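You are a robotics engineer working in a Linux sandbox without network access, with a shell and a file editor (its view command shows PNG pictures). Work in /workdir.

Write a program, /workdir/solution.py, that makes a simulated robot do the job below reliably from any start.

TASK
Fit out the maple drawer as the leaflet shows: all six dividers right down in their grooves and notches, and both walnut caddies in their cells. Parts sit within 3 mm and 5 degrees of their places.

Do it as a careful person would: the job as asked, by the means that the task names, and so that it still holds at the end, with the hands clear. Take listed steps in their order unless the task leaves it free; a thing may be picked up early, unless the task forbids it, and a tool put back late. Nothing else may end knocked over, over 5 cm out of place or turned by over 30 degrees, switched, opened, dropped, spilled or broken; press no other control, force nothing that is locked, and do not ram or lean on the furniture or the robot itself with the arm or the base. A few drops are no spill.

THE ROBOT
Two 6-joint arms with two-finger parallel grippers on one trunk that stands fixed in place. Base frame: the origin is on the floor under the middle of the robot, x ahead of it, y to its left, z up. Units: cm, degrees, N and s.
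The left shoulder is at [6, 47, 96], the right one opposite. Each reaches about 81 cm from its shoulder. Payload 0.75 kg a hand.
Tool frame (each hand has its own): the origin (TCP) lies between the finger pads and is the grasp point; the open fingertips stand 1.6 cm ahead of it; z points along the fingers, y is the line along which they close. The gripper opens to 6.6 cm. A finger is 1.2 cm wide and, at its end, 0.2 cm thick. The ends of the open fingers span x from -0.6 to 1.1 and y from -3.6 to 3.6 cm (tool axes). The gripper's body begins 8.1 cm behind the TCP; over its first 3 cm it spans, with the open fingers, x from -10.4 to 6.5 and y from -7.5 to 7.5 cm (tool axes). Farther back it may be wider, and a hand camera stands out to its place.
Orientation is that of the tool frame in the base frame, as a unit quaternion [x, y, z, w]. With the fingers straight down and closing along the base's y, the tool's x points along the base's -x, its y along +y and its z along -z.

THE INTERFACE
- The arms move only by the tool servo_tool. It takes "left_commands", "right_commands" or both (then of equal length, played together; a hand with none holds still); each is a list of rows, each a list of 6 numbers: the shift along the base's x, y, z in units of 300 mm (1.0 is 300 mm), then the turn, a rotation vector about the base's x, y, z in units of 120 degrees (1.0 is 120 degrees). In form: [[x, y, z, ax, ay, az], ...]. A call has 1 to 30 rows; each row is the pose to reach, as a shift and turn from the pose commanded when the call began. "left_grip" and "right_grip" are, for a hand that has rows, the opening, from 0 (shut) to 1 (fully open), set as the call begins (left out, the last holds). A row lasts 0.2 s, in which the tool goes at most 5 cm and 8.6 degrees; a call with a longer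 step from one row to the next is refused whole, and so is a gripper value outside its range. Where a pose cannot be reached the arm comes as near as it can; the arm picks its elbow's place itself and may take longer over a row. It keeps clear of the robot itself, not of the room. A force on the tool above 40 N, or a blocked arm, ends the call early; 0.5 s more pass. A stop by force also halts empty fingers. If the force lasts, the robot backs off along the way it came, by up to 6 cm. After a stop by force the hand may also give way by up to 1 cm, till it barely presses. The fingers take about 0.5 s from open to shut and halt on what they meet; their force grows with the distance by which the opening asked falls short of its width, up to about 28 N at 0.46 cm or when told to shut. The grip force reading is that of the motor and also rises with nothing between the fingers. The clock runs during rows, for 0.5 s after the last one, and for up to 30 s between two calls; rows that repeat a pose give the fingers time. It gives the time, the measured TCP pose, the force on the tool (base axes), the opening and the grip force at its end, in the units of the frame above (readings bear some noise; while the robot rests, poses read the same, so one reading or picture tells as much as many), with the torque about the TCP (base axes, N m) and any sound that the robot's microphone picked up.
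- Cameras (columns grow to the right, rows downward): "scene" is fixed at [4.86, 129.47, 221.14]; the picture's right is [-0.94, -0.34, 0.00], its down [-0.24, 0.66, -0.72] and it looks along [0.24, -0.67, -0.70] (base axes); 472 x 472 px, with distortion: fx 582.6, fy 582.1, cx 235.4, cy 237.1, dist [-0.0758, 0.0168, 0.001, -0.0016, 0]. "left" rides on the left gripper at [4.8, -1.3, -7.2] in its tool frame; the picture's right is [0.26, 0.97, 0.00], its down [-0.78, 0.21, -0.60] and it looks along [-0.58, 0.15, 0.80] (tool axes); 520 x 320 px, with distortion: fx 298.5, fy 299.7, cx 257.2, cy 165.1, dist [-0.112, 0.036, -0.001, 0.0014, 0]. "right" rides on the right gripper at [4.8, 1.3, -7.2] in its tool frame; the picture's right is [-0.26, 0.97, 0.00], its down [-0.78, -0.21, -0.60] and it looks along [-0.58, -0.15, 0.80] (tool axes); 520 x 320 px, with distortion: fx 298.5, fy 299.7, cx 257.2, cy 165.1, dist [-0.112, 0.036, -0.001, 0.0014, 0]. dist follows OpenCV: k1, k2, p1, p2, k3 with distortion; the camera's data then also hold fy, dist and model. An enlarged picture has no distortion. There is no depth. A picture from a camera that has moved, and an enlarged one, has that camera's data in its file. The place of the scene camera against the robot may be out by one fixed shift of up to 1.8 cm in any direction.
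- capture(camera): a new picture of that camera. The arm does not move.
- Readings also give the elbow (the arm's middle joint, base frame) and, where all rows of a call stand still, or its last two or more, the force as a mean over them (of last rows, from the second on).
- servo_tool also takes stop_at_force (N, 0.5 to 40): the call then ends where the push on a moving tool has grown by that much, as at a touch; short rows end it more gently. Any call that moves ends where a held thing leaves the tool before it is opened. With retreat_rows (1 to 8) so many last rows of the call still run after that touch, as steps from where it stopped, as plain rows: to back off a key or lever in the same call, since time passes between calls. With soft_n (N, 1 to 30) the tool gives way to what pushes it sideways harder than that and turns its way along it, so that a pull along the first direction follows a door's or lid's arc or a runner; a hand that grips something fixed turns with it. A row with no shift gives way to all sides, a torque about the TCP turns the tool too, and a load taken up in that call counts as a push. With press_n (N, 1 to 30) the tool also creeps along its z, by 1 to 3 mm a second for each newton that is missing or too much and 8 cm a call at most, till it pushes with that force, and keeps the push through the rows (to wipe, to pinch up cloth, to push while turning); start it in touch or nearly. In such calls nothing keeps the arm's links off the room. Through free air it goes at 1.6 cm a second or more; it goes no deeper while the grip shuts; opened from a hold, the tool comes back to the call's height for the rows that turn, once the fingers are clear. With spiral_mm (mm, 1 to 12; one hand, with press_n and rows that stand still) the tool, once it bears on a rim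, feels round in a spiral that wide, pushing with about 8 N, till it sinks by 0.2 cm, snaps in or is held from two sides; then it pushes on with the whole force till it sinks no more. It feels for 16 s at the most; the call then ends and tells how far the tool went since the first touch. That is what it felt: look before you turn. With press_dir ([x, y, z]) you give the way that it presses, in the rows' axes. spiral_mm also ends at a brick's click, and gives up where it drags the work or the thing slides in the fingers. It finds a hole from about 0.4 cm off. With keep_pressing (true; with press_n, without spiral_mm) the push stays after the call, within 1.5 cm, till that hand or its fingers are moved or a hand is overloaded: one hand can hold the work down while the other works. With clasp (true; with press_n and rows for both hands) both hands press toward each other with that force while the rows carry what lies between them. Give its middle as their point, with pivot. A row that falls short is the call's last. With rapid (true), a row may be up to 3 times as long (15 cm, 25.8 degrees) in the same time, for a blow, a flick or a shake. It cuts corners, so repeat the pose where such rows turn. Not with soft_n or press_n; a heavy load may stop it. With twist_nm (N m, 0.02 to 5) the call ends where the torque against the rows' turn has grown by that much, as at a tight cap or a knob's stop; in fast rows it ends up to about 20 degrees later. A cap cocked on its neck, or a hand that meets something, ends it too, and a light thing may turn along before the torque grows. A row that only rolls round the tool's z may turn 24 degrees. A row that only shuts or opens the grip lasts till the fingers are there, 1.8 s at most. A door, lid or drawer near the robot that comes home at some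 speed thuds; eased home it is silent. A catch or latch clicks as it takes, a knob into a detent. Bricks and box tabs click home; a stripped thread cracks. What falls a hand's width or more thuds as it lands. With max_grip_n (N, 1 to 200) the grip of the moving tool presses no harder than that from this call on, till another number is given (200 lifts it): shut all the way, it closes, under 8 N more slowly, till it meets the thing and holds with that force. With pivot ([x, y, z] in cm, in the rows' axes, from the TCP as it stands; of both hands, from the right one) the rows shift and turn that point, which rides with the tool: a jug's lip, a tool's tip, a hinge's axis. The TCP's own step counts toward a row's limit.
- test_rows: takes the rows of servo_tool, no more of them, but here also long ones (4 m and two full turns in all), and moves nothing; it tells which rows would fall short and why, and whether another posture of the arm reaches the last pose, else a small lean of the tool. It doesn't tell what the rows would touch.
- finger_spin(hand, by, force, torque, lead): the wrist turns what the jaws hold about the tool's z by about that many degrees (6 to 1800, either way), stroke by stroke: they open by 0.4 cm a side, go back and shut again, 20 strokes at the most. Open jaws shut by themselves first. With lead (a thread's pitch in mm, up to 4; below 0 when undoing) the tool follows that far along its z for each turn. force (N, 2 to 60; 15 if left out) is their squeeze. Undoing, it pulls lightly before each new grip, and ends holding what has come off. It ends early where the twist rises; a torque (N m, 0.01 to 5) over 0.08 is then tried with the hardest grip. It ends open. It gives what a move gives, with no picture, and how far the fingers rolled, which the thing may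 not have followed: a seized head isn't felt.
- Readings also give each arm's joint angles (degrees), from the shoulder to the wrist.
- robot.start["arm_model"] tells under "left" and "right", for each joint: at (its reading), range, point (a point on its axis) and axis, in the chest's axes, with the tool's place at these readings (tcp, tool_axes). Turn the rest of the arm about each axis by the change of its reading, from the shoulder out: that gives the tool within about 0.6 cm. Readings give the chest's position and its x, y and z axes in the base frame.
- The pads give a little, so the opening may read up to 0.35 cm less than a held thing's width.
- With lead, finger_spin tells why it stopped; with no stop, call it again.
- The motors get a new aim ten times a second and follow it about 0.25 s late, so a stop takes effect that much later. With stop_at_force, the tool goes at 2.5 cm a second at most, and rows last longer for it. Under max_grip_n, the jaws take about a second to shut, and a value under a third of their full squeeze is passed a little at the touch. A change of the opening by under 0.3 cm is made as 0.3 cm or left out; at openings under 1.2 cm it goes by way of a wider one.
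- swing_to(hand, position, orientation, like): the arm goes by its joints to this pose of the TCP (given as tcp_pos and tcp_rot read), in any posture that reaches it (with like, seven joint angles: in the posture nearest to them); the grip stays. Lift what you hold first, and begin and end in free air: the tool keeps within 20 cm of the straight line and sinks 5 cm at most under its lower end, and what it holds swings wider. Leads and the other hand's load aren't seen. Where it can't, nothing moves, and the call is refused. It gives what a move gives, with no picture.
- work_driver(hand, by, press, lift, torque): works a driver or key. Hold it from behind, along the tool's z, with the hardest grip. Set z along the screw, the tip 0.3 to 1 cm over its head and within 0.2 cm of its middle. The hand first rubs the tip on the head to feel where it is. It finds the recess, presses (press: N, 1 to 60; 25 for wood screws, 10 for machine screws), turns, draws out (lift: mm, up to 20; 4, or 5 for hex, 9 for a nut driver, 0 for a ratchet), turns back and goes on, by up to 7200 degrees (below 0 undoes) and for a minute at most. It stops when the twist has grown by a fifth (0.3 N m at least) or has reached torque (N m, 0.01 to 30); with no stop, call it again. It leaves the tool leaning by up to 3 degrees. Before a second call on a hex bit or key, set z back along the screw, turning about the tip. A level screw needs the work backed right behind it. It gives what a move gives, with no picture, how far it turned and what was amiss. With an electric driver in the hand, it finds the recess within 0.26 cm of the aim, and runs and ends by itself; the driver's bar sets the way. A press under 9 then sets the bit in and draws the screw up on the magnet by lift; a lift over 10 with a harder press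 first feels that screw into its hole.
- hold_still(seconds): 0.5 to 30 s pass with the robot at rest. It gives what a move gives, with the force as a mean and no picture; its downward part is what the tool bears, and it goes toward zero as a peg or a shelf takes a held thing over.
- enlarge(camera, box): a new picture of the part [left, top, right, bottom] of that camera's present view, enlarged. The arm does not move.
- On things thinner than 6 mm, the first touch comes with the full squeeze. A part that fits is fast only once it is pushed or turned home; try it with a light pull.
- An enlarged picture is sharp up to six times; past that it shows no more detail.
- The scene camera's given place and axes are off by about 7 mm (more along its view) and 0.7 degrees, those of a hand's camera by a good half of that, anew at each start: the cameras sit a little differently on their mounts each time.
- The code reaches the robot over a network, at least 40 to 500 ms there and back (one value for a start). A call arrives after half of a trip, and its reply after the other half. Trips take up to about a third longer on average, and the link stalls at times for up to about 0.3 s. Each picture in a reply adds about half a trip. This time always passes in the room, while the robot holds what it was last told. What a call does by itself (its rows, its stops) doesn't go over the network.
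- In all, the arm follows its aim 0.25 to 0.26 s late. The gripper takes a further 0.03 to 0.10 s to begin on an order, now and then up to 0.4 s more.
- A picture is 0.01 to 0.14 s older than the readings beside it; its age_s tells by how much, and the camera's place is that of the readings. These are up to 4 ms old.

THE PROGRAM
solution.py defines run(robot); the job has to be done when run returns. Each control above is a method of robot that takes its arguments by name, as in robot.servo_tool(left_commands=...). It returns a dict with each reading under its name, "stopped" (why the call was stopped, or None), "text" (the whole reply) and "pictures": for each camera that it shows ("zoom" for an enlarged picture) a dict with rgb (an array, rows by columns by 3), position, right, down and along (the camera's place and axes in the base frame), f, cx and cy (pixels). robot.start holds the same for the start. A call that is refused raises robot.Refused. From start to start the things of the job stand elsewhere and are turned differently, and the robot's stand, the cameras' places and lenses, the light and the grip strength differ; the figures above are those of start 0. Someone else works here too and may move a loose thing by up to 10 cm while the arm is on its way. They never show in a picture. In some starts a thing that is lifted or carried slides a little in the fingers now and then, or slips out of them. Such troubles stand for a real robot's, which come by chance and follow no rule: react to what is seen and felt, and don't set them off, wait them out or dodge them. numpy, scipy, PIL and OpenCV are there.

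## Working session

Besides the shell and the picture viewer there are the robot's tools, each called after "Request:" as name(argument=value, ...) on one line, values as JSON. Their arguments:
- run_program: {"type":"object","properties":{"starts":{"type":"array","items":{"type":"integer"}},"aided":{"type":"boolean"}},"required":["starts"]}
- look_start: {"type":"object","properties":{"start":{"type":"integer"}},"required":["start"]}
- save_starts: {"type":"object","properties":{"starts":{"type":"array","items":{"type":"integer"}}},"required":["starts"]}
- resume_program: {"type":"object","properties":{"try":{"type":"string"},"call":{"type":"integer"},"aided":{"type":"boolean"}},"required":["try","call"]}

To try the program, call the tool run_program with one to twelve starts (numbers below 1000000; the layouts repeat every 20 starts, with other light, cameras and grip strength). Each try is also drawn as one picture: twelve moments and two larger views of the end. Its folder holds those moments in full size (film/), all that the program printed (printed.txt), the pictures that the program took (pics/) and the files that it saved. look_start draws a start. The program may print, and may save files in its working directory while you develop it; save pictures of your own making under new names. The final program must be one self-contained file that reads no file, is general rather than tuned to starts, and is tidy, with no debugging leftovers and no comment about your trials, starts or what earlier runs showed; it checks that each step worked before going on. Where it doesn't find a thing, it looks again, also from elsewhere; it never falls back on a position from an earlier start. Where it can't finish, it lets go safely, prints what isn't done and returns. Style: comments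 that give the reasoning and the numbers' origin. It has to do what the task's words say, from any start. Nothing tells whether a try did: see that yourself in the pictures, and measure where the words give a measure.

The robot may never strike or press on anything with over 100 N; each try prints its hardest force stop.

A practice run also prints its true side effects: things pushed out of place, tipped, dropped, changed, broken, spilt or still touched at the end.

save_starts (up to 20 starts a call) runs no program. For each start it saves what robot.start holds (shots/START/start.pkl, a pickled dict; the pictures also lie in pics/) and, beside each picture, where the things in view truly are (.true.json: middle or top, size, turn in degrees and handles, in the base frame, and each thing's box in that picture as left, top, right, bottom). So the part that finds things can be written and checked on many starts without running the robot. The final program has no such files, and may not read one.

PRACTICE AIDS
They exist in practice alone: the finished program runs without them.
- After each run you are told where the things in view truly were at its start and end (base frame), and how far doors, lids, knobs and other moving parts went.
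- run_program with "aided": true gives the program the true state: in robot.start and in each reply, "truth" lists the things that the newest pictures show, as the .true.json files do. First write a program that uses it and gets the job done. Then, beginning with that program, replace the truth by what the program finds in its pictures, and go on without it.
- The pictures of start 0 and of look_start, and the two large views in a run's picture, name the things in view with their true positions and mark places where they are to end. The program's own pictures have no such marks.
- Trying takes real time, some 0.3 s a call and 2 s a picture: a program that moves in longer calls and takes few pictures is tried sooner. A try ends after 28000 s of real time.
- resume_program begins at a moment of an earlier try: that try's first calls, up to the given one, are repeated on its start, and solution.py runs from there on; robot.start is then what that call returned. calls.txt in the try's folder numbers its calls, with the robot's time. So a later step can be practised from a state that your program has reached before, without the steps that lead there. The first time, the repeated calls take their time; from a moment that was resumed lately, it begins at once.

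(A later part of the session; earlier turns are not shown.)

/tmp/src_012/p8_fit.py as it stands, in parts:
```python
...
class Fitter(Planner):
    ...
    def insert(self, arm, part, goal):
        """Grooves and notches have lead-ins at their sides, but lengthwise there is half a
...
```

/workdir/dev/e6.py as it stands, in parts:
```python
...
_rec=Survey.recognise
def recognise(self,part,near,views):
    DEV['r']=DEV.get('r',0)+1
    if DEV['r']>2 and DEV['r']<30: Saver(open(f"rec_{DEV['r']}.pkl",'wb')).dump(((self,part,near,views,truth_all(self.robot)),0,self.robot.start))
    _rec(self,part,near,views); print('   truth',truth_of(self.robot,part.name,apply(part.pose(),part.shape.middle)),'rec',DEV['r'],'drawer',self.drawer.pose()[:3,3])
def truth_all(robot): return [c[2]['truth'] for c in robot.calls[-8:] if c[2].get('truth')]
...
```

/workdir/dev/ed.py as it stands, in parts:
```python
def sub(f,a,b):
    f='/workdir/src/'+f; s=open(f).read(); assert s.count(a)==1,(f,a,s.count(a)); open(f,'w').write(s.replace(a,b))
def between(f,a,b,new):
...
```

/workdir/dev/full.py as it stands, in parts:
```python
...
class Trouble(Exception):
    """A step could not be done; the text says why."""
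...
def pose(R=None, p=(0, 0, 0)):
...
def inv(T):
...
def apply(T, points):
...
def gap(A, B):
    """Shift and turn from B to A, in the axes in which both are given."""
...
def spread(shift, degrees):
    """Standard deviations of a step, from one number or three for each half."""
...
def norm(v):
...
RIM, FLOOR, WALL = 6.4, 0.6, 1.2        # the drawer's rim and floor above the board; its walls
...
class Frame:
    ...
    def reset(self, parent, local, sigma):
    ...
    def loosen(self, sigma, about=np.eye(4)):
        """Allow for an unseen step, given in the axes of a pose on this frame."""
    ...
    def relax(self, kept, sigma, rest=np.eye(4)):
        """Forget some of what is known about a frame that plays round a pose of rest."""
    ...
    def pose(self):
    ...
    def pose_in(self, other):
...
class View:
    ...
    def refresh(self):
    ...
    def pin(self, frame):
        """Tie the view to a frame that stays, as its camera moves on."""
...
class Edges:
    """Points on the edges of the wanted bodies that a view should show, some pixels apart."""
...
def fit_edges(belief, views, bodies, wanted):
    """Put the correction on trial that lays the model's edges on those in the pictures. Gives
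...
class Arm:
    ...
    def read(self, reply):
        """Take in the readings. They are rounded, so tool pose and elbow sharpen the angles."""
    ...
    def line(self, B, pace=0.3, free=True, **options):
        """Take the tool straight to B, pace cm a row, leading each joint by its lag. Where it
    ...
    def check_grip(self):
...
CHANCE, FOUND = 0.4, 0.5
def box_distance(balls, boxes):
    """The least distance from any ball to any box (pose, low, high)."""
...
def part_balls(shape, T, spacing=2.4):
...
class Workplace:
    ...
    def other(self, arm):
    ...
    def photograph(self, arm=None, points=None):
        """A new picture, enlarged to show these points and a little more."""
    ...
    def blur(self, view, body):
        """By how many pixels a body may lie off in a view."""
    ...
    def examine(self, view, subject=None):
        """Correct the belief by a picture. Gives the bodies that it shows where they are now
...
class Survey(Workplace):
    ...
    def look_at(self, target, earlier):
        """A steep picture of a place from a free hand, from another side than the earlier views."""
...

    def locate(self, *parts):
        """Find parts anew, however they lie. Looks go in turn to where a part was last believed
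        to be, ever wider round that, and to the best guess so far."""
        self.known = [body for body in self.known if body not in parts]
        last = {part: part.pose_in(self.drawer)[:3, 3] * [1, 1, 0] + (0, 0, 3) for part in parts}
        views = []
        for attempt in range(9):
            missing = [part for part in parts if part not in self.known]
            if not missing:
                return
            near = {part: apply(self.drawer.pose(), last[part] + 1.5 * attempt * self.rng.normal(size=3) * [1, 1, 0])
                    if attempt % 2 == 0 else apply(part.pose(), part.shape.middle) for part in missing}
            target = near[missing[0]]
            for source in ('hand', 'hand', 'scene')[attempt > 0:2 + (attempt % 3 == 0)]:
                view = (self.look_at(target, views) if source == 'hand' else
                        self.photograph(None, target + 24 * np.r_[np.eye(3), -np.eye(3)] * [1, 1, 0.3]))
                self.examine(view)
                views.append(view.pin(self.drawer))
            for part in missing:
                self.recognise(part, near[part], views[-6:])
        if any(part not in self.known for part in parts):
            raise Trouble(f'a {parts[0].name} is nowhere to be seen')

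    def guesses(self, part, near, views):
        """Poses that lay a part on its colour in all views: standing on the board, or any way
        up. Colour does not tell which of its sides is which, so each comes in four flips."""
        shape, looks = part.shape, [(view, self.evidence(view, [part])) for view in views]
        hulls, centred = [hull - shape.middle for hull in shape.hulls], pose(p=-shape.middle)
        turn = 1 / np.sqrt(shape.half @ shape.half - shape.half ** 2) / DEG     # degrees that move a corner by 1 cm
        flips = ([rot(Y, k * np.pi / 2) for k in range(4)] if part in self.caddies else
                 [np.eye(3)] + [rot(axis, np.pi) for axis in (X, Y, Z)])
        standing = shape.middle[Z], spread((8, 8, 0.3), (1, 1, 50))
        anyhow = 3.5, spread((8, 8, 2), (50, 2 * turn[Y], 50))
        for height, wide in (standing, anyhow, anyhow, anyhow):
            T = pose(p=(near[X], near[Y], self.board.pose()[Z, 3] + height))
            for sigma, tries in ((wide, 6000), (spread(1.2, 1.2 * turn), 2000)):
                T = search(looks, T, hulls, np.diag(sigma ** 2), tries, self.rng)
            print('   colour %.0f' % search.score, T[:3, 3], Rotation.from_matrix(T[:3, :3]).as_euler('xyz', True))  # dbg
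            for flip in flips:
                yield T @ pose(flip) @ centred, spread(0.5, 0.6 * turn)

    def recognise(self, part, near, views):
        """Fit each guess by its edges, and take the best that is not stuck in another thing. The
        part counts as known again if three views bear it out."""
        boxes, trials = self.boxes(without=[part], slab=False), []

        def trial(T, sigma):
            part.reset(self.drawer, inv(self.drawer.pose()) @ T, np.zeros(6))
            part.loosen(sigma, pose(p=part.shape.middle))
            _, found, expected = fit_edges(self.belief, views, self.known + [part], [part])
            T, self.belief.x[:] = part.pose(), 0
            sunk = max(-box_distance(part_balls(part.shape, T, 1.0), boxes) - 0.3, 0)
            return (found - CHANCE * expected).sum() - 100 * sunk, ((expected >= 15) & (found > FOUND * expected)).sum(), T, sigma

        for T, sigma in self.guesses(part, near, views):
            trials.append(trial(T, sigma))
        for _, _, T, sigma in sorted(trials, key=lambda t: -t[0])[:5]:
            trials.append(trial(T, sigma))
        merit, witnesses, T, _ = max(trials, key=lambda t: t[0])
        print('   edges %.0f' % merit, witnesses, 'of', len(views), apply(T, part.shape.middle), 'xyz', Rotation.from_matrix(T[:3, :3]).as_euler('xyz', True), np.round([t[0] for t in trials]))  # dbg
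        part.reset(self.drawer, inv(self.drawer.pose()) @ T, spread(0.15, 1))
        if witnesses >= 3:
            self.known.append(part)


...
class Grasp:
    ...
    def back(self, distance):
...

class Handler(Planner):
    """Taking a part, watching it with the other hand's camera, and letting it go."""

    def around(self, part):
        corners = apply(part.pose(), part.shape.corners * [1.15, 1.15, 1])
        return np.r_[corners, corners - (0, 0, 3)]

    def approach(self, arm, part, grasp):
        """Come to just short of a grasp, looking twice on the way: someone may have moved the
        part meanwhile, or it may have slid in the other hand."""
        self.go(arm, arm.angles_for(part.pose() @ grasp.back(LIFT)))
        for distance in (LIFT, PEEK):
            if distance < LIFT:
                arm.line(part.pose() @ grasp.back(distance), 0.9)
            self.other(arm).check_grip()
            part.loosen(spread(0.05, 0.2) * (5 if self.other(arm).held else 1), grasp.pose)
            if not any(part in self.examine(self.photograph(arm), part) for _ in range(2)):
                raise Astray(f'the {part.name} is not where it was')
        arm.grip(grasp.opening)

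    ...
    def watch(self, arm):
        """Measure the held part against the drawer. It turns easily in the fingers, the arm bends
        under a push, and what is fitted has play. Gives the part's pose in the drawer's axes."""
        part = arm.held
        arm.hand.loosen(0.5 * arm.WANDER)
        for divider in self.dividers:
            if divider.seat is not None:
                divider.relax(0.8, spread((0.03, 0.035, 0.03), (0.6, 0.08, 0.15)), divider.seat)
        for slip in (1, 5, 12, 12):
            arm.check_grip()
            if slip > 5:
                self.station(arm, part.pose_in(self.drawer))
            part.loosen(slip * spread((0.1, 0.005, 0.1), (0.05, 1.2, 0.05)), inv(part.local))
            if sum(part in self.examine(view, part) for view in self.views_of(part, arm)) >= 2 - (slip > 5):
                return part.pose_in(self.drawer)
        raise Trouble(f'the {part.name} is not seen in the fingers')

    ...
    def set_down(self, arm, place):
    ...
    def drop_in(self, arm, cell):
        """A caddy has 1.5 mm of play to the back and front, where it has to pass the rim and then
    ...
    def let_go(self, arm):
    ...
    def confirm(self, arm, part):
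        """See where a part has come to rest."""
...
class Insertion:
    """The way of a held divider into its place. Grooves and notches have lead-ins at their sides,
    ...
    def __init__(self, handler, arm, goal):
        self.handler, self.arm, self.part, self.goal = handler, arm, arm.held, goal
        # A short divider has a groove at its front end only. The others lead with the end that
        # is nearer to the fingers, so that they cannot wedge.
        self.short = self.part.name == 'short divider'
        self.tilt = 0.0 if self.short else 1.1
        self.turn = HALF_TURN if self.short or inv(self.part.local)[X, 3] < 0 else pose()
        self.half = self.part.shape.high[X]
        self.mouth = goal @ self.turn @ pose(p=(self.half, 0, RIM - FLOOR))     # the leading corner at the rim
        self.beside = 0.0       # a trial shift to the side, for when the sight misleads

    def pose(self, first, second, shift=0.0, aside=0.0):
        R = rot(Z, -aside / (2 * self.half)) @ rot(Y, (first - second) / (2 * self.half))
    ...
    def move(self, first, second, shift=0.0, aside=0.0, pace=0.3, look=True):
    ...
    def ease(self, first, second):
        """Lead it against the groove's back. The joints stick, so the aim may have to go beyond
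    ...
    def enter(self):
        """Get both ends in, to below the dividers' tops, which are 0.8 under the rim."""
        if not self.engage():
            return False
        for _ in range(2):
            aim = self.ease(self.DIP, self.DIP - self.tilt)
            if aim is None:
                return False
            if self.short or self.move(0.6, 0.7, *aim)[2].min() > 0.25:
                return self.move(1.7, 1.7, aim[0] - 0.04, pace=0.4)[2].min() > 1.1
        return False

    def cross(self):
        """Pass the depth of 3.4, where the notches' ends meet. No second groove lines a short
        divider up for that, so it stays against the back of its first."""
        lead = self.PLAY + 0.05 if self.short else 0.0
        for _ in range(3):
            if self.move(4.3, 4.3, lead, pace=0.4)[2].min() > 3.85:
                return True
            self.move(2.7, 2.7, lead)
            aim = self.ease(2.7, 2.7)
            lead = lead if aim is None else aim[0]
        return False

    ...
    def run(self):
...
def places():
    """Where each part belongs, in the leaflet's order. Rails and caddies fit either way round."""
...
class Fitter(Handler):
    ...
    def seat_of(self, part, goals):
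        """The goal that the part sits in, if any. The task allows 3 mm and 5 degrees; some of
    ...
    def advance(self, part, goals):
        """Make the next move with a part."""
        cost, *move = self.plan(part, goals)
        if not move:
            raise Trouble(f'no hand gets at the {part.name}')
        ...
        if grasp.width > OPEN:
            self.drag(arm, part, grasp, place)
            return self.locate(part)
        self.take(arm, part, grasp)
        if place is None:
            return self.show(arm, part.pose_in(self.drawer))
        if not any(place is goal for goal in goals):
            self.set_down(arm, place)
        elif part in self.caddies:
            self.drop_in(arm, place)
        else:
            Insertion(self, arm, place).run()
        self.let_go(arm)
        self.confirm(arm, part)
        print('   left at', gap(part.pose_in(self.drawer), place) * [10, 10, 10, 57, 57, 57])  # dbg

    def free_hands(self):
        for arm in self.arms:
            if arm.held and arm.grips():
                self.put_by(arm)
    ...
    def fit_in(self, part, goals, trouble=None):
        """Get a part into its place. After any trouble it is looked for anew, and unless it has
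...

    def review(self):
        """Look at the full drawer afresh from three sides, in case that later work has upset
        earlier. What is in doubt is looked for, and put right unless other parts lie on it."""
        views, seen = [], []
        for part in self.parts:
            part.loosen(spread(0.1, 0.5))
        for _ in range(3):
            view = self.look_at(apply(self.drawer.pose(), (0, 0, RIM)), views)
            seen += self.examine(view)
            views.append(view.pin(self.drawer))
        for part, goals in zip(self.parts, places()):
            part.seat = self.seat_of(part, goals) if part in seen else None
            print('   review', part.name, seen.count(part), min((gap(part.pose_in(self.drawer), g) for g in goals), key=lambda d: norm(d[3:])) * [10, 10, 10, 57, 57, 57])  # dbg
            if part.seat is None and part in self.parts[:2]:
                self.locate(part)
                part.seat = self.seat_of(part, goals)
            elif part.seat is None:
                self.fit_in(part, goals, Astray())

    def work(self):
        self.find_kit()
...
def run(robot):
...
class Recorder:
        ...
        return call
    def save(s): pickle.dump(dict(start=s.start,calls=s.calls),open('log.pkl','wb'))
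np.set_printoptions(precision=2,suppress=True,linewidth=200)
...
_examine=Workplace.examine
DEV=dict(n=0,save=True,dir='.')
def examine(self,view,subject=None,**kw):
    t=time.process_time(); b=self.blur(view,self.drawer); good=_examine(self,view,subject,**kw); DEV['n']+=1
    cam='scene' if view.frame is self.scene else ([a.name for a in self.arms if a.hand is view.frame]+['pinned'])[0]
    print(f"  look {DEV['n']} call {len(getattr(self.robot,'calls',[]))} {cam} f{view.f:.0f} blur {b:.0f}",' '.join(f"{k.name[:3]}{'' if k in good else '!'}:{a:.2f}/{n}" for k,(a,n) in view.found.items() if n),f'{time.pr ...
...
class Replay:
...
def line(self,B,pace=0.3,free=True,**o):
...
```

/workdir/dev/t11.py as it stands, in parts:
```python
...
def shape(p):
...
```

```bash
cd /workdir; cp -r src /tmp/src_017; cat dev/ed.py; cat > /tmp/edit1.py <<'EOF'
import sys; sys.path.insert(0,'/workdir/dev')
from ed import *
import os; os.chdir('/workdir/src')
# locate: likely poses and a preference for the last orientation
between('p6_setup.py','    def locate(self','    def guesses(self','''    def locate(self, *parts, likely=()):
        """Find parts anew, however they lie; likely poses are tried besides. Looks go in turn to
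        where a part was last believed to be, ever wider round that, and to the best guess so far."""
        self.known = [body for body in self.known if body not in parts]
        last, views = {part: part.pose_in(self.drawer) for part in parts}, []
        for attempt in range(9):
            missing = [part for part in parts if part not in self.known]
            if not missing:
                return
            near = {part: apply(self.drawer.pose(), [*last[part][:2, 3] + 1.5 * attempt * self.rng.normal(size=2), 3])
                    if attempt % 2 == 0 else apply(part.pose(), part.shape.middle) for part in missing}
            target = near[missing[0]]
            for source in ('hand', 'hand', 'scene')[attempt > 0:2 + (attempt % 3 == 0)]:
                view = (self.look_at(target, views) if source == 'hand' else
                        self.photograph(None, target + 24 * np.r_[np.eye(3), -np.eye(3)] * [1, 1, 0.3]))
                self.examine(view)
                views.append(view.pin(self.drawer))
            for part in missing:
                self.recognise(part, near[part], [last[part], *likely], views[-6:])
        if any(part not in self.known for part in parts):
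            raise Trouble(f'a {parts[0].name} is nowhere to be seen')

''')
s=open('p6_setup.py').read(); i=s.index('    def recognise(self')
open('p6_setup.py','w').write(s[:i]+'''    def recognise(self, part, near, likely, views):
        """Fit each guess by its edges, and take the best that is not stuck in another thing. Its
        notches may be hidden, so a guess loses a little by how far it is turned from the first
        likely pose. The part counts as known again if three views bear it out."""
        K, boxes = self.drawer.pose(), self.boxes(without=[part], slab=False)

        def trial(T, sigma):
            part.reset(self.drawer, inv(K) @ T, np.zeros(6))
            part.loosen(sigma, pose(p=part.shape.middle))
            _, found, expected = fit_edges(self.belief, views, self.known + [part], [part])
            T, self.belief.x[:] = part.pose(), 0
            sunk = max(-box_distance(part_balls(part.shape, T, 1.0), boxes) - 0.3, 0)
            turned = norm(gap(T, K @ likely[0])[3:]) / np.pi
            merit = (found - CHANCE * expected).sum() * (1 - 0.2 * turned) - 100 * sunk
            return merit, ((expected >= 15) & (found > FOUND * expected)).sum(), T, sigma

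        trials = [trial(K @ P, spread(0.1, 0.5)) for P in likely]
        trials += [trial(T, sigma) for T, sigma in self.guesses(part, near, views)]
        trials += [trial(T, sigma) for _, _, T, sigma in sorted(trials, key=lambda t: -t[0])[:5]]
        merit, witnesses, T, _ = max(trials, key=lambda t: t[0])
        print('   edges %.0f' % merit, witnesses, 'of', len(views), apply(T, part.shape.middle), 'xyz', Rotation.from_matrix(T[:3, :3]).as_euler('xyz', True), np.round([t[0] for t in trials]))  # dbg
        part.reset(self.drawer, inv(K) @ T, spread(0.15, 1))
        if witnesses >= 3:
            self.known.append(part)

''')
sub('p8_fit.py','''        """Come to just short of a grasp, looking twice on the way: someone may have moved the
        part meanwhile, or it may have slid in the other hand."""''','''        """Come to just short of a grasp, looking twice on the way: someone may have moved the
        part meanwhile, or it may have slid in the other hand. A hand that leans much has the
        part in view only the second time."""''')
sub('p8_fit.py','''                arm.line(part.pose() @ grasp.back(distance), 0.9)
            self.other(arm).check_grip()
''','''                arm.line(part.pose() @ grasp.back(distance), 0.9)
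            elif len(Edges(self.view(arm), self.known, [part]).owner) < 60:
                continue
            self.other(arm).check_grip()
''')
sub('p8_fit.py','''divider.relax(0.8, spread((0.03, 0.035, 0.03), (0.6, 0.08, 0.15)), divider.seat)''','''divider.relax(0.8, SEATED, divider.seat)''')
sub('p8_fit.py','''class Handler(Planner):''','''SEATED = spread((0.03, 0.035, 0.03), (0.6, 0.08, 0.15))      # a divider's play in its grooves


class Handler(Planner):''')
sub('p8_fit.py','''        self.beside = 0.0       # a trial shift to the side, for when the sight misleads
''','''        self.beside = 0.0       # a trial shift to the side, for when the sight misleads
        self.drift = 0.0        # how far the other end has been seen to stray aside as it comes down
''')
between('p8_fit.py','''        for _ in range(2):
            aim = self.ease(self.DIP''','''    def cross(self''','''        for harder in (0, 0.04, 0.08):
            aim = self.ease(self.DIP, self.DIP - self.tilt)
            if aim is None:
                return False
            if not self.short:
                _, offsets, depths = self.move(0.6, 0.7, aim[0] + harder, aim[1] - self.drift)
                if depths.min() < 0.25:
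                    self.drift = np.clip(self.drift + 0.7 * offsets[1], -0.3, 0.3)
                    continue
            return self.move(1.7, 1.7, aim[0] - 0.04, pace=0.4)[2].min() > 1.1
        return False

''')
sub('p9_job.py','''        if not any(place is goal for goal in goals):
            self.set_down(arm, place)
        elif part in self.caddies:
            self.drop_in(arm, place)
        else:
            Insertion(self, arm, place).run()
        self.let_go(arm)
        self.confirm(arm, part)
''','''        if not any(place is goal for goal in goals):
            self.set_down(arm, place)
            self.let_go(arm)
        elif part in self.caddies:
            self.drop_in(arm, place)
            self.let_go(arm)
        else:
            Insertion(self, arm, place).run()
            self.let_go(arm)
            # Its grooves guide it; what is open is whether it is right down.
            part.reset(self.drawer, place, SEATED + spread((0, 0, 0.1), (0, 0.3, 0)))
        self.confirm(arm, part)
''')
sub('p9_job.py','''                    self.locate(part)
                trouble, part.seat''','''                    self.locate(part, likely=goals)
                trouble, part.seat''')
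between('p9_job.py','    def review(self','    def work(self','''    def review(self):
        """Look at the full drawer from three sides, in case that later work has upset earlier.
        What is missed is looked for, and put right unless it is a rail that others lie on."""
        views, seen = [], []
        for _ in range(3):
            view = self.look_at(apply(self.drawer.pose(), (0, 0, RIM)), views)
            seen += self.examine(view)
            views.append(view.pin(self.drawer))
        for part, goals in zip(self.parts, places()):
            print('   review', part.name, seen.count(part), min((gap(part.pose_in(self.drawer), g) for g in goals), key=lambda d: norm(d[3:])) * [10, 10, 10, 57, 57, 57])  # dbg
            if part not in seen:
                part.seat = None
                self.locate(part, likely=goals)
                part.seat = self.seat_of(part, goals)
                if part not in self.parts[:2]:
                    self.fit_in(part, goals)

''')
EOF
python3 /tmp/edit1.py
python3 - <<'EOF'
s=open('/workdir/dev/rec.py').read()
s=s.replace("""    t=time.process_time(); b=self.blur(view,self.drawer); good=_examine(self,view,subject,**kw); DEV['n']+=1
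""","""    t=time.process_time(); b=self.blur(view,self.drawer); before=[k.pose() for k in self.known]; view.refresh(); T0=view.T.copy()
    good=_examine(self,view,subject,**kw); DEV['n']+=1; held=[a.held for a in self.arms if a.held]
    LOOKLOG.append(dict(n=DEV['n'],call=len(getattr(self.robot,'calls',[])),hidden=np.packbits(view.hidden),size=view.hidden.shape,f=view.f,centre=view.centre,T=view.T.copy(),T0=T0,before=before,
        names=[k.name for k in self.known],poses=[k.pose() for k in self.known],seen=[k in good for k in self.known],held=[k in held for k in self.known],subject=[k is subject for k in self.known],
        cam='scene' if view.frame is self.scene else 'own' if any(a.held and a.hand is view.frame for a in self.arms) else 'hand'))
""").replace("DEV=dict(","LOOKLOG=[]\nDEV=dict(").replace("open('log.pkl','wb'))","open('log.pkl','wb')); pickle.dump(LOOKLOG,open('looks.pkl','wb'))")
open('/workdir/dev/rec.py','w').write(s)
s=open('/workdir/dev/e6.py').read()
s=s.replace("def recognise(self,part,near,views):","def recognise(self,part,near,likely,views):").replace("((self,part,near,views,","((self,part,near,likely,views,").replace("_rec(self,part,near,views)","_rec(self,part,near,likely,views)").replace("1300","1000")
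open('/workdir/dev/e6.py','w').write(s)
EOF
dev/build.sh rec.py e6.py && cp dev/full.py dev/full18.py; diff -r /tmp/src_017 src | grep -c '^[<>]'; sed -n '/def locate/,/def guesses/p' src/p6_setup.py | head -5; cd dev; python3 - <<'EOF'
import importlib,pickle,io,contextlib,sys
sys.path.insert(0,'/workdir'); import shutil; shutil.copy('/workdir/solution.py','/tmp/sol_t.py'); sys.path.insert(0,'/tmp')
import sol_t as M
M.DEV['save']=False
import os; os.chdir('/tmp')
R=M.Replay('/workdir/runs/017_start13/log.pkl'); R.log=R.log[:75]
M.run(R)
EOF
```

```text
def sub(f,a,b):
    f='/workdir/src/'+f; s=open(f).read(); assert s.count(a)==1,(f,a,s.count(a)); open(f,'w').write(s.replace(a,b))
def between(f,a,b,new):
    f='/workdir/src/'+f; s=open(f).read(); i=s.index(a); j=s.index(b,i) if b else len(s); open(f,'w').write(s[:i]+new+s[j:])
83
    def locate(self, *parts, likely=()):
        """Find parts anew, however they lie; likely poses are tried besides. Looks go in turn to
        where a part was last believed to be, ever wider round that, and to the best guess so far."""
        self.known = [body for body in self.known if body not in parts]
        last, views = {part: part.pose_in(self.drawer) for part in parts}, []
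  look 1 call 6 scene f1125 blur 29 dra:0.86/54 two:0.80/54 fou:0.74/33 cro!:0.35/5 cro:0.85/59 sho:0.83/36 sho:0.84/36 1.0s
  look 2 call 8 left f273 blur 39 dra:0.87/29 two:0.79/35 fou:0.67/36 cro:0.76/29 cro:0.86/34 sho:0.80/25 sho:0.86/19 0.9s
  look 3 call 11 left f273 blur 14 dra:0.82/38 two:0.83/30 fou:0.75/30 cro:0.85/49 cro:0.85/48 sho:0.85/28 sho:0.87/31 0.9s
  look 4 call 15 left f273 blur 7 dra:0.86/70 fou!:0.67/5 cro:0.85/8 cro:0.87/10 0.4s
  look 5 call 18 left f273 blur 1 dra:0.87/66 cro:0.82/8 cro:0.80/21 sho!:0.83/7 sho:0.85/21 0.2s
  look 6 call 21 left f273 blur 1 dra:0.85/85 two!:0.87/1 fou:0.78/42 cro:0.84/29 cro!:0.86/1 0.5s
  look 7 call 24 left f273 blur 1 dra:0.84/43 two:0.81/23 fou:0.74/36 cro!:0.85/6 cro:0.85/23 0.5s
  look 8 call 26 left f273 blur 1 dra:0.85/33 cro:0.84/47 cro:0.87/18 0.2s
  look 9 call 30 right f273 blur 46 dra:0.86/48 two:0.83/57 fou:0.82/12 cro:0.87/56 cro:0.87/54 sho:0.85/32 0.8s
  look 10 call 32 right f273 blur 15 dra:0.80/60 two:0.81/35 fou:0.78/29 cro:0.85/68 cro:0.86/53 sho:0.86/35 0.8s
  look 11 call 34 right f273 blur 5 dra:0.86/45 two:0.70/11 fou:0.61/15 cro:0.86/27 0.3s
  look 12 call 37 right f273 blur 1 dra:0.86/51 two:0.82/45 fou:0.84/27 0.2s
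  look 13 call 40 right f273 blur 1 dra:0.85/65 two:0.82/23 fou:0.85/26 cro!:0.76/5 0.2s
  look 14 call 42 right f273 blur 1 dra:0.86/49 two:0.85/51 fou:0.82/10 cro:0.84/41 cro:0.86/11 0.2s
  look 15 call 45 right f273 blur 1 dra:0.80/35 cro:0.83/37 cro!:0.84/3 0.2s
  look 16 call 48 left f273 blur 1 two:0.86/26 0.1s
  look 17 call 50 left f273 blur 1 two:0.76/54 fou:0.86/9 0.1s
  look 18 call 51 scene f1930 blur 1 dra:0.87/59 two:0.82/78 fou:0.83/44 0.2s
   colour 248 [50.71 52.08 77.27] [  2.86  -0.55 -60.47]
   colour 243 [50.69 52.23 77.28] [  6.68   4.38 -59.73]
   colour 248 [50.72 52.05 77.32] [  3.6    0.88 -60.51]
   colour 243 [50.67 52.07 77.31] [  3.75   1.32 -59.51]
   edges 88 3 of 3 [50.72 52.1  77.48] xyz [  0.17  -0.18 -61.9 ] [-136.   86.  -40.  -27.  -43.   85.  -37.  -28.  -44.   86.  -40.  -25.  -43.   87.  -44.  -23.  -44.   86.   88.   87.   86.  -25.]
   truth [50.4, 51.8, 78.0] 28.0 0 [75.2, 80.8] rec 1 drawer [37.03 13.65 75.2 ]
   colour 160 [31.23 55.24 77.2 ] [  -0.78    4.89 -109.08]
   colour 161 [31.38 55.98 76.7 ] [  1.57 -23.81  70.35]
   colour 160 [31.2  55.33 77.17] [ 2.59 -4.43 71.98]
   colour 161 [31.39 55.95 76.76] [  2.57 -22.29  70.  ]
   edges 138 3 of 3 [31.22 55.11 77.5 ] xyz [ 0.27  0.91 70.86] [-136.  132.  -34.    4.  -18.  124.  -12.  -22.  -29.  138.  -17.    4.  -31.  121.  -13.    0.  -29.  138.  132.  137.  137.    3.]
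   truth [31.0, 55.0, 78.0] 160.0 0 [75.2, 80.8] rec 2 drawer [37.03 13.65 75.2 ]
kit [37.03 13.65 75.19  0.   -0.    0.01]
checkpoint 0 at call 51
two-notch divider cost 0.0 left [0.4  0.   3.97] [-0.09  0.   -1.  ] 0.6 [6.1 0.  0.6] 51
  look 19 call 53 left f273 blur 1 two:0.77/88 fou:0.81/52 cad:0.83/88 cad:0.77/107 0.4s
  look 20 call 55 left f273 blur 1 two:0.80/107 fou:0.81/47 cad:0.82/38 cad:0.66/55 0.2s
   opening 0.5 [ 0.68  0.39  1.31 -0.15 -0.04 -0.3 ]
  look 21 call 63 right f295 blur 1 dra:0.86/23 two:0.77/135 0.5s
  look 22 call 64 scene f2538 blur 1 dra:0.79/11 two:0.80/81 fou:0.81/25 cad:0.84/65 0.2s
  look 23 call 65 left f273 blur 1 dra:0.84/13 two:0.79/41 cro:0.85/12 cro:0.87/15 0.2s
  look 24 call 67 right f331 blur 1 dra!:0.85/3 two:0.83/135 0.5s
  look 25 call 68 scene f2490 blur 1 dra:0.82/21 two:0.84/75 fou:0.78/31 cro:0.89/16 cad:0.82/22 0.3s
  look 26 call 69 left f273 blur 1 dra:0.82/21 two:0.83/41 cro!:0.85/3 cro!:0.87/1 0.2s
@   -5.5-16.5 -1.7  0.0 | s -1.9 y -1.0 -1.0 d -3.3-15.8 -> s -2.8 y -1.4 -1.6 d -3.7-16.8 lean -4.9 [0.46 3.99] [42.4, 13.6, 85.1] -90.0 2 [81.9, 88.3]
  look 27 call 71 right f341 blur 0 dra:0.84/14 two:0.82/132 0.5s
  look 28 call 72 scene f2514 blur 1 dra:0.74/15 two:0.81/71 fou:0.79/37 cro:0.88/20 cad:0.81/17 0.3s
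  look 29 call 73 left f273 blur 1 dra:0.86/18 two:0.81/42 0.2s
@    5.5 -5.5 -1.7  0.0 | s -1.5 y  1.1  0.5 d  6.4 -4.1 -> s -2.0 y  0.9  1.2 d  6.7 -4.4 lean -4.7 [0.47 3.99] [42.7, 13.5, 84.0] -90.0 2 [80.9, 87.0]
@    5.5 -5.5  0.9  0.0 | s  0.3 y  0.8  0.7 d  3.4 -8.3 ->  lean -4.7 [0.47 3.99] 
CAPPED
real 24 cpu 33 calls 75
```

Request:
run_program(starts=[6,9,10,16,19,21,23,25,47,34,35,57], aided=true)

```text
start 6: the program ran to its end; ended at 980 s after 694 calls; force stops 0; side effects: none; picture: runs/018_start6/film.png
truly, at the start (base frame, cm): four-notch divider middle [36.5, 36.0, 77.7], turned 0.0 degrees; long two-notch divider middle [36.5, 41.5, 77.7], turned 0.0 degrees; cross divider middle [36.5, -9.0, 77.7], turned 0.0 degrees; short divider middle [36.5, -20.0, 77.7], turned 0.0 degrees; walnut caddy middle [30.1, 49.4, 78.0], turned 45.0 degrees; cross divider middle [36.5, -14.5, 77.7], turned 0.0 degrees; short divider middle [36.5, -25.5, 77.7], turned 0.0 degrees; walnut caddy middle [44.2, 54.5, 78.0], turned -80.0 degrees; maple drawer middle [36.5, 13.5, 78.4], turned -90.0 degrees; drawer kit board middle [36.5, 13.5, 75.2], turned -90.0 degrees; drawer leaflet middle [68.9, 8.3, 87.3], turned -97.0 degrees
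truly, at the end (base frame, cm): four-notch divider middle [32.5, 13.4, 78.3], turned -90.0 degrees; long two-notch divider middle [42.6, 13.4, 78.3], turned -90.0 degrees; cross divider middle [36.6, 18.5, 78.3], turned 0.0 degrees; short divider middle [29.0, 23.6, 78.3], turned 0.0 degrees; walnut caddy middle [46.0, 23.8, 78.6], turned 90.0 degrees; cross divider middle [36.6, 8.3, 78.3], turned 0.0 degrees; short divider middle [29.0, 3.2, 78.3], turned 0.0 degrees; walnut caddy middle [45.7, 3.0, 78.6], turned 90.0 degrees; purple t-shirt middle [53.7, -45.8, 78.4], its own corners (two of the hem, then the upper outer ends) [[54.5, -55.2, 74.3], [51.9, -44.8, 74.2], [66.6, -53.9, 75.2], [47.8, -52.7, 74.1]], the middle of its top edge [56.9, -34.8, 74.5], 12% lying open; polishing cloth middle [54.9, 67.5, 76.6], its own corners [[60.7, 75.1, 74.4], [56.5, 65.5, 74.2], [45.4, 74.9, 74.4], [65.0, 62.7, 75.1]], 21% lying open
0 dra:0.85/57 two:0.85/54 fou!:0.76/7 cro:0.86/23 cro:0.86/21 sho!:0.87/4 cad:0.54/39 cad:0.74/112 0.2s
  look 397 call 671 left f273 blur 1 dra:0.67/22 two:0.65/66 cro!:0.36/2 cad!:0.47/216 0.2s
@@ h  43.0 miss [ 0.6  1.  -0.8] lean -9.1 [0.58 4.52] [45.9, 23.9, 82.8] 90.0 2 [79.9, 85.7]
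  look 398 call 673 right f642 blur 1 dra!:0.40/31 two:0.78/111 cro:0.79/112 cad:0.65/165 0.2s
  look 399 call 674 scene f2834 blur 0 dra:0.85/56 two:0.84/55 fou!:0.87/7 cro:0.82/35 cro:0.86/21 sho!:0.87/4 cad:0.66/25 cad:0.76/117 0.1s
  look 400 call 675 left f273 blur 1 dra:0.66/30 two:0.72/84 cro:0.69/24 cad:0.64/221 0.1s
@@ h  10.0 miss [-0.  -0.7 -0.9] lean -8.7 [0.61 4.52] [45.9, 23.7, 79.5] 90.0 1 [76.7, 82.4]
  look 401 call 677 right f654 blur 1 dra:0.67/41 two:0.76/110 cro:0.79/90 cad:0.64/129 0.1s
  look 402 call 678 scene f2834 blur 0 dra:0.85/54 two:0.83/46 fou!:0.87/7 cro:0.81/34 cro:0.87/21 sho!:0.87/4 cad:0.76/17 cad:0.61/61 0.1s
  look 403 call 679 left f273 blur 1 dra:0.75/30 two:0.74/89 cro:0.54/27 cad:0.64/211 0.1s
@@ h   1.0 miss [ 0.8  0.4 -0.6] lean -8.6 [0.6  4.53] [46.0, 23.8, 78.6] 90.0 1 [75.8, 81.5]
  look 404 call 684 right f654 blur 1 dra:0.75/45 two:0.81/111 cro:0.78/124 cad:0.76/180 0.4s
  look 405 call 685 scene f2829 blur 0 dra:0.85/55 two:0.83/43 fou:0.70/8 cro:0.82/38 cro:0.87/20 sho!:0.85/5 cad:0.75/15 cad:0.74/111 0.2s
  look 406 call 686 left f273 blur 1 dra:0.79/22 two:0.74/55 cro:0.80/14 cro:0.60/9 cad:0.69/204 0.1s
   left at [ 0.17  0.15 -0.08  0.03  0.69  0.02]
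  look 407 call 688 right f273 blur 1 dra:0.79/24 two:0.75/67 fou:0.75/44 cro:0.72/39 cro:0.65/63 sho:0.69/20 cad:0.77/73 cad:0.82/76 0.2s
  look 408 call 690 left f273 blur 1 dra:0.74/47 two:0.74/41 fou:0.77/51 cro:0.65/44 cro:0.66/36 sho:0.75/29 sho:0.74/18 cad:0.77/30 0.2s
  look 409 call 692 left f273 blur 1 dra:0.64/27 two:0.70/82 fou:0.65/47 cro:0.60/71 cro:0.69/44 sho!:0.45/32 sho:0.80/8 cad:0.77/62 cad:0.76/97 0.4s
   review two-notch divider 3 [ 0.21  0.03  0.01  0.01 -0.48 -0.04]
   review four-notch divider 3 [ 0.29 -0.1   0.42 -0.01  0.45  0.15]
   review cross divider 3 [ 0.16 -0.72  0.16 -0.57  0.01 -0.03]
   review cross divider 3 [-0.13 -0.05  0.37 -0.33  0.01  0.02]
   review short divider 1 [ 0.66 -0.26  0.47 -0.34  0.01 -0.19]
   review short divider 3 [-0.13 -0.11  0.17  0.22  0.02 -0.06]
   review caddy 2 [-1.78 -0.08 -0.14  0.27  0.11 -0.19]
   review caddy 3 [ 0.2   0.14 -0.12  0.04  0.69  0.04]
The drawer is fitted out.
real 2387 cpu 167 calls 694

start 9: the program ran to its end; ended at 837 s after 507 calls; force stops 0; side effects: none; picture: runs/018_start9/film.png
truly, at the start (base frame, cm): four-notch divider middle [41.5, 21.0, 77.7], turned 0.0 degrees; long two-notch divider middle [41.5, 26.5, 77.7], turned 0.0 degrees; cross divider middle [41.5, -24.0, 77.7], turned 0.0 degrees; short divider middle [41.5, -35.0, 77.7], turned 0.0 degrees; walnut caddy middle [31.9, 41.4, 78.0], turned -105.0 degrees; cross divider middle [41.5, -29.5, 77.7], turned 0.0 degrees; short divider middle [41.5, -40.5, 77.7], turned 0.0 degrees; walnut caddy middle [49.6, 39.9, 78.0], turned 95.0 degrees; maple drawer middle [41.5, -1.5, 78.4], turned -90.0 degrees; drawer kit board middle [41.5, -1.5, 75.2], turned -90.0 degrees
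truly, at the end (base frame, cm): four-notch divider middle [37.4, -1.5, 78.3], turned -90.0 degrees; long two-notch divider middle [47.6, -1.5, 78.3], turned 90.0 degrees; cross divider middle [41.5, 3.6, 78.3], turned 0.0 degrees; short divider middle [34.0, 8.7, 78.3], turned 0.0 degrees; walnut caddy middle [51.0, 8.9, 78.6], turned 90.0 degrees; cross divider middle [41.5, -6.6, 78.3], turned 0.0 degrees; short divider middle [33.9, -11.7, 78.3], turned 0.0 degrees; walnut caddy middle [50.9, -11.9, 78.6], turned -90.0 degrees; purple t-shirt middle [58.7, -60.8, 78.4], its own corners (two of the hem, then the upper outer ends) [[59.5, -70.2, 74.3], [56.9, -59.8, 74.2], [71.6, -68.9, 75.2], [52.8, -67.7, 74.1]], the middle of its top edge [61.9, -49.8, 74.5], 12% lying open; polishing cloth middle [59.9, 52.5, 76.6], its own corners [[65.7, 60.1, 74.4], [61.5, 50.5, 74.2], [50.4, 59.9, 74.4], [70.0, 47.7, 75.1]], 21% lying open
/37 two:0.63/9 fou!:0.49/13 cro!:0.75/4 cro:0.86/15 sho!:0.81/5 cad:0.70/179 0.2s
@@ h  43.0 miss [-0.8  1.1 -0.4] lean -10.6 [0.35 4.5 ] [50.8, 8.9, 82.9] 90.0 0 [80.0, 85.7]
  look 251 call 484 right f802 blur 1 dra:0.79/54 two:0.74/75 cro:0.85/73 cad:0.59/149 0.3s
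  look 252 call 485 scene f1990 blur 0 dra:0.74/26 two:0.75/88 fou:0.71/38 cro:0.80/87 cro:0.86/26 sho:0.77/14 cad:0.86/48 cad:0.75/92 0.2s
  look 253 call 486 left f273 blur 1 dra:0.84/17 two!:0.42/2 fou:0.53/8 cro:0.74/18 cro:0.78/11 sho!:0.56/4 cad:0.65/182 0.1s
@@ h  10.0 miss [-1.  -0.5 -0.2] lean -11.6 [0.33 4.48] [50.9, 8.8, 79.6] 90.0 1 [76.7, 82.5]
  look 254 call 488 right f813 blur 1 dra:0.81/38 two:0.77/71 cro:0.85/76 cad:0.66/120 0.3s
  look 255 call 489 scene f1990 blur 0 dra:0.74/26 two:0.75/92 fou:0.74/42 cro:0.80/88 cro:0.86/30 sho:0.77/14 cad:0.86/52 cad:0.79/91 0.2s
  look 256 call 490 left f273 blur 1 dra:0.81/53 two!:0.74/7 cro:0.77/20 cro!:0.81/4 sho:0.75/10 cad:0.74/226 0.1s
@@ h   1.0 miss [-1.1  0.9 -0.7] lean -12.9 [0.35 4.45] [50.9, 8.9, 78.6] 90.0 1 [75.8, 81.5]
  look 257 call 495 right f806 blur 1 dra:0.78/89 two:0.77/93 cro:0.82/77 cad:0.68/223 0.4s
  look 258 call 496 scene f1992 blur 0 dra:0.75/31 two:0.81/90 fou:0.74/41 cro:0.81/89 cro:0.86/29 sho:0.82/14 cad:0.86/49 cad:0.74/166 0.2s
  look 259 call 497 left f273 blur 1 dra:0.76/46 two:0.84/26 fou:0.77/57 cro:0.73/47 cro:0.82/26 sho:0.66/23 cad:0.79/11 cad:0.73/207 0.2s
   left at [ 0.49  0.68 -0.42  0.26  0.78  0.1 ]
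  look 260 call 500 right f273 blur 1 dra:0.77/26 two:0.79/58 fou:0.67/54 cro:0.76/51 cro:0.75/53 sho:0.51/15 sho:0.73/23 cad:0.77/76 cad:0.85/34 0.1s
  look 261 call 502 left f273 blur 1 dra:0.75/57 two:0.83/65 fou:0.63/43 cro:0.74/49 cro:0.79/44 sho:0.65/30 sho:0.54/25 cad:0.84/42 cad:0.85/50 0.2s
  look 262 call 504 right f273 blur 1 dra:0.79/31 two:0.80/86 fou:0.69/52 cro:0.73/54 cro:0.70/74 sho:0.70/27 sho:0.65/28 cad:0.74/62 cad:0.76/15 0.2s
   review two-notch divider 3 [ 0.24 -0.05 -0.    0.09 -0.35  0.06]
   review four-notch divider 3 [-0.26 -0.36 -0.15  0.03  0.59 -0.03]
   review cross divider 3 [-0.46  0.02 -0.03  0.29  0.04 -0.03]
   review cross divider 3 [-0.36 -0.8  -0.22 -0.69 -0.    0.04]
   review short divider 3 [ 0.56 -0.61 -0.15 -0.44  0.05  0.34]
   review short divider 3 [ 0.28 -0.42 -0.   -0.25  0.01  0.03]
   review caddy 3 [-0.22 -0.76 -0.33  0.09  0.36 -0.06]
   review caddy 3 [ 0.48  0.67 -0.39  0.25  0.75  0.09]
The drawer is fitted out.
real 1820 cpu 98 calls 507

start 10: the program ran to its end; ended at 855 s after 571 calls; force stops 0; side effects: none; picture: runs/018_start10/film.png
truly, at the start (base frame, cm): four-notch divider middle [36.5, 26.0, 77.7], turned 0.0 degrees; long two-notch divider middle [36.5, 31.5, 77.7], turned 0.0 degrees; cross divider middle [36.5, -19.0, 77.7], turned 0.0 degrees; short divider middle [36.5, -30.0, 77.7], turned 0.0 degrees; walnut caddy middle [28.5, 47.3, 78.0], turned -74.0 degrees; cross divider middle [36.5, -24.5, 77.7], turned 0.0 degrees; short divider middle [36.5, -35.5, 77.7], turned 0.0 degrees; walnut caddy middle [49.5, 42.6, 78.0], turned -117.0 degrees; maple drawer middle [36.5, 3.5, 78.4], turned -90.0 degrees; drawer kit board middle [36.5, 3.5, 75.2],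 turned -90.0 degrees
truly, at the end (base frame, cm): four-notch divider middle [32.4, 3.5, 78.3], turned -90.0 degrees; long two-notch divider middle [42.6, 3.5, 78.3], turned -90.0 degrees; cross divider middle [36.5, 8.6, 78.3], turned 0.0 degrees; short divider middle [29.0, 13.7, 78.3], turned 0.0 degrees; walnut caddy middle [45.8, 13.8, 78.6], turned -91.0 degrees; cross divider middle [36.5, -1.6, 78.3], turned 0.0 degrees; short divider middle [29.0, -6.7, 78.3], turned 0.0 degrees; walnut caddy middle [45.7, -6.8, 78.6], turned 90.0 degrees; purple t-shirt middle [53.7, -55.8, 78.4], its own corners (two of the hem, then the upper outer ends) [[54.5, -65.2, 74.3], [51.9, -54.8, 74.2], [66.6, -63.9, 75.2], [47.8, -62.7, 74.1]], the middle of its top edge [56.9, -44.8, 74.5], 12% lying open; polishing cloth middle [54.9, 57.5, 76.6], its own corners [[60.7, 65.1, 74.4], [56.5, 55.5, 74.2], [45.4, 64.9, 74.4], [65.0, 52.7, 75.1]], 21% lying open
19 cro:0.75/30 cro:0.83/20 sho:0.86/13 cad:0.70/39 cad!:0.00/75 0.2s
  look 297 call 547 left f273 blur 1 dra:0.78/9 two:0.79/83 cad:0.60/198 0.1s
@@ h  43.0 miss [-0.7 -0.9 -0.3] lean -4.3 [0.51 4.55] [45.8, 13.8, 82.9] -90.0 0 [80.1, 85.7]
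  look 298 call 549 right f810 blur 1 dra!:0.47/28 two:0.77/98 cro:0.66/51 cad:0.61/213 0.6s
  look 299 call 550 scene f2759 blur 0 dra!:0.46/39 two!:0.35/54 fou!:0.85/19 cro!:0.52/49 cro!:0.83/22 sho!:0.80/14 cad!:0.84/17 cad!:0.01/140 0.2s
  look 300 call 551 left f273 blur 1 dra:0.81/13 two:0.68/91 cro:0.70/25 cad:0.67/173 0.1s
@@ h  10.0 miss [-0.4  0.4 -0.7] lean -4.6 [0.5  4.52] [45.8, 13.9, 79.5] -90.0 1 [76.7, 82.4]
  look 301 call 553 right f818 blur 1 dra!:0.43/28 two:0.72/118 cro:0.68/52 cad:0.64/203 0.5s
  look 302 call 554 scene f2759 blur 0 dra!:0.44/41 two!:0.27/68 fou!:0.87/19 cro!:0.60/43 cro!:0.83/22 sho!:0.85/14 cad!:0.84/14 cad!:0.01/126 0.2s
  look 303 call 555 left f273 blur 1 dra:0.80/24 two:0.83/125 cro:0.66/25 cad:0.67/175 0.1s
@@ h   1.0 miss [ 0.3 -1.   1.8] lean -4.7 [0.5  4.53] [45.9, 13.7, 78.9] -90.0 1 [76.1, 81.7]
  look 304 call 560 right f818 blur 1 dra!:0.48/26 two:0.71/120 cro:0.69/50 cad:0.65/227 0.5s
  look 305 call 561 scene f2759 blur 0 dra:0.85/18 two:0.79/17 fou:0.85/19 cro:0.86/26 cro:0.78/19 sho:0.86/14 cad:0.87/11 cad!:0.00/1 0.1s
  look 306 call 562 left f273 blur 1 dra:0.79/17 two:0.80/38 cro:0.72/12 cro!:0.87/6 cad:0.68/181 0.1s
   left at [-0.49 -0.26 -0.42  0.21  0.47 -0.63]
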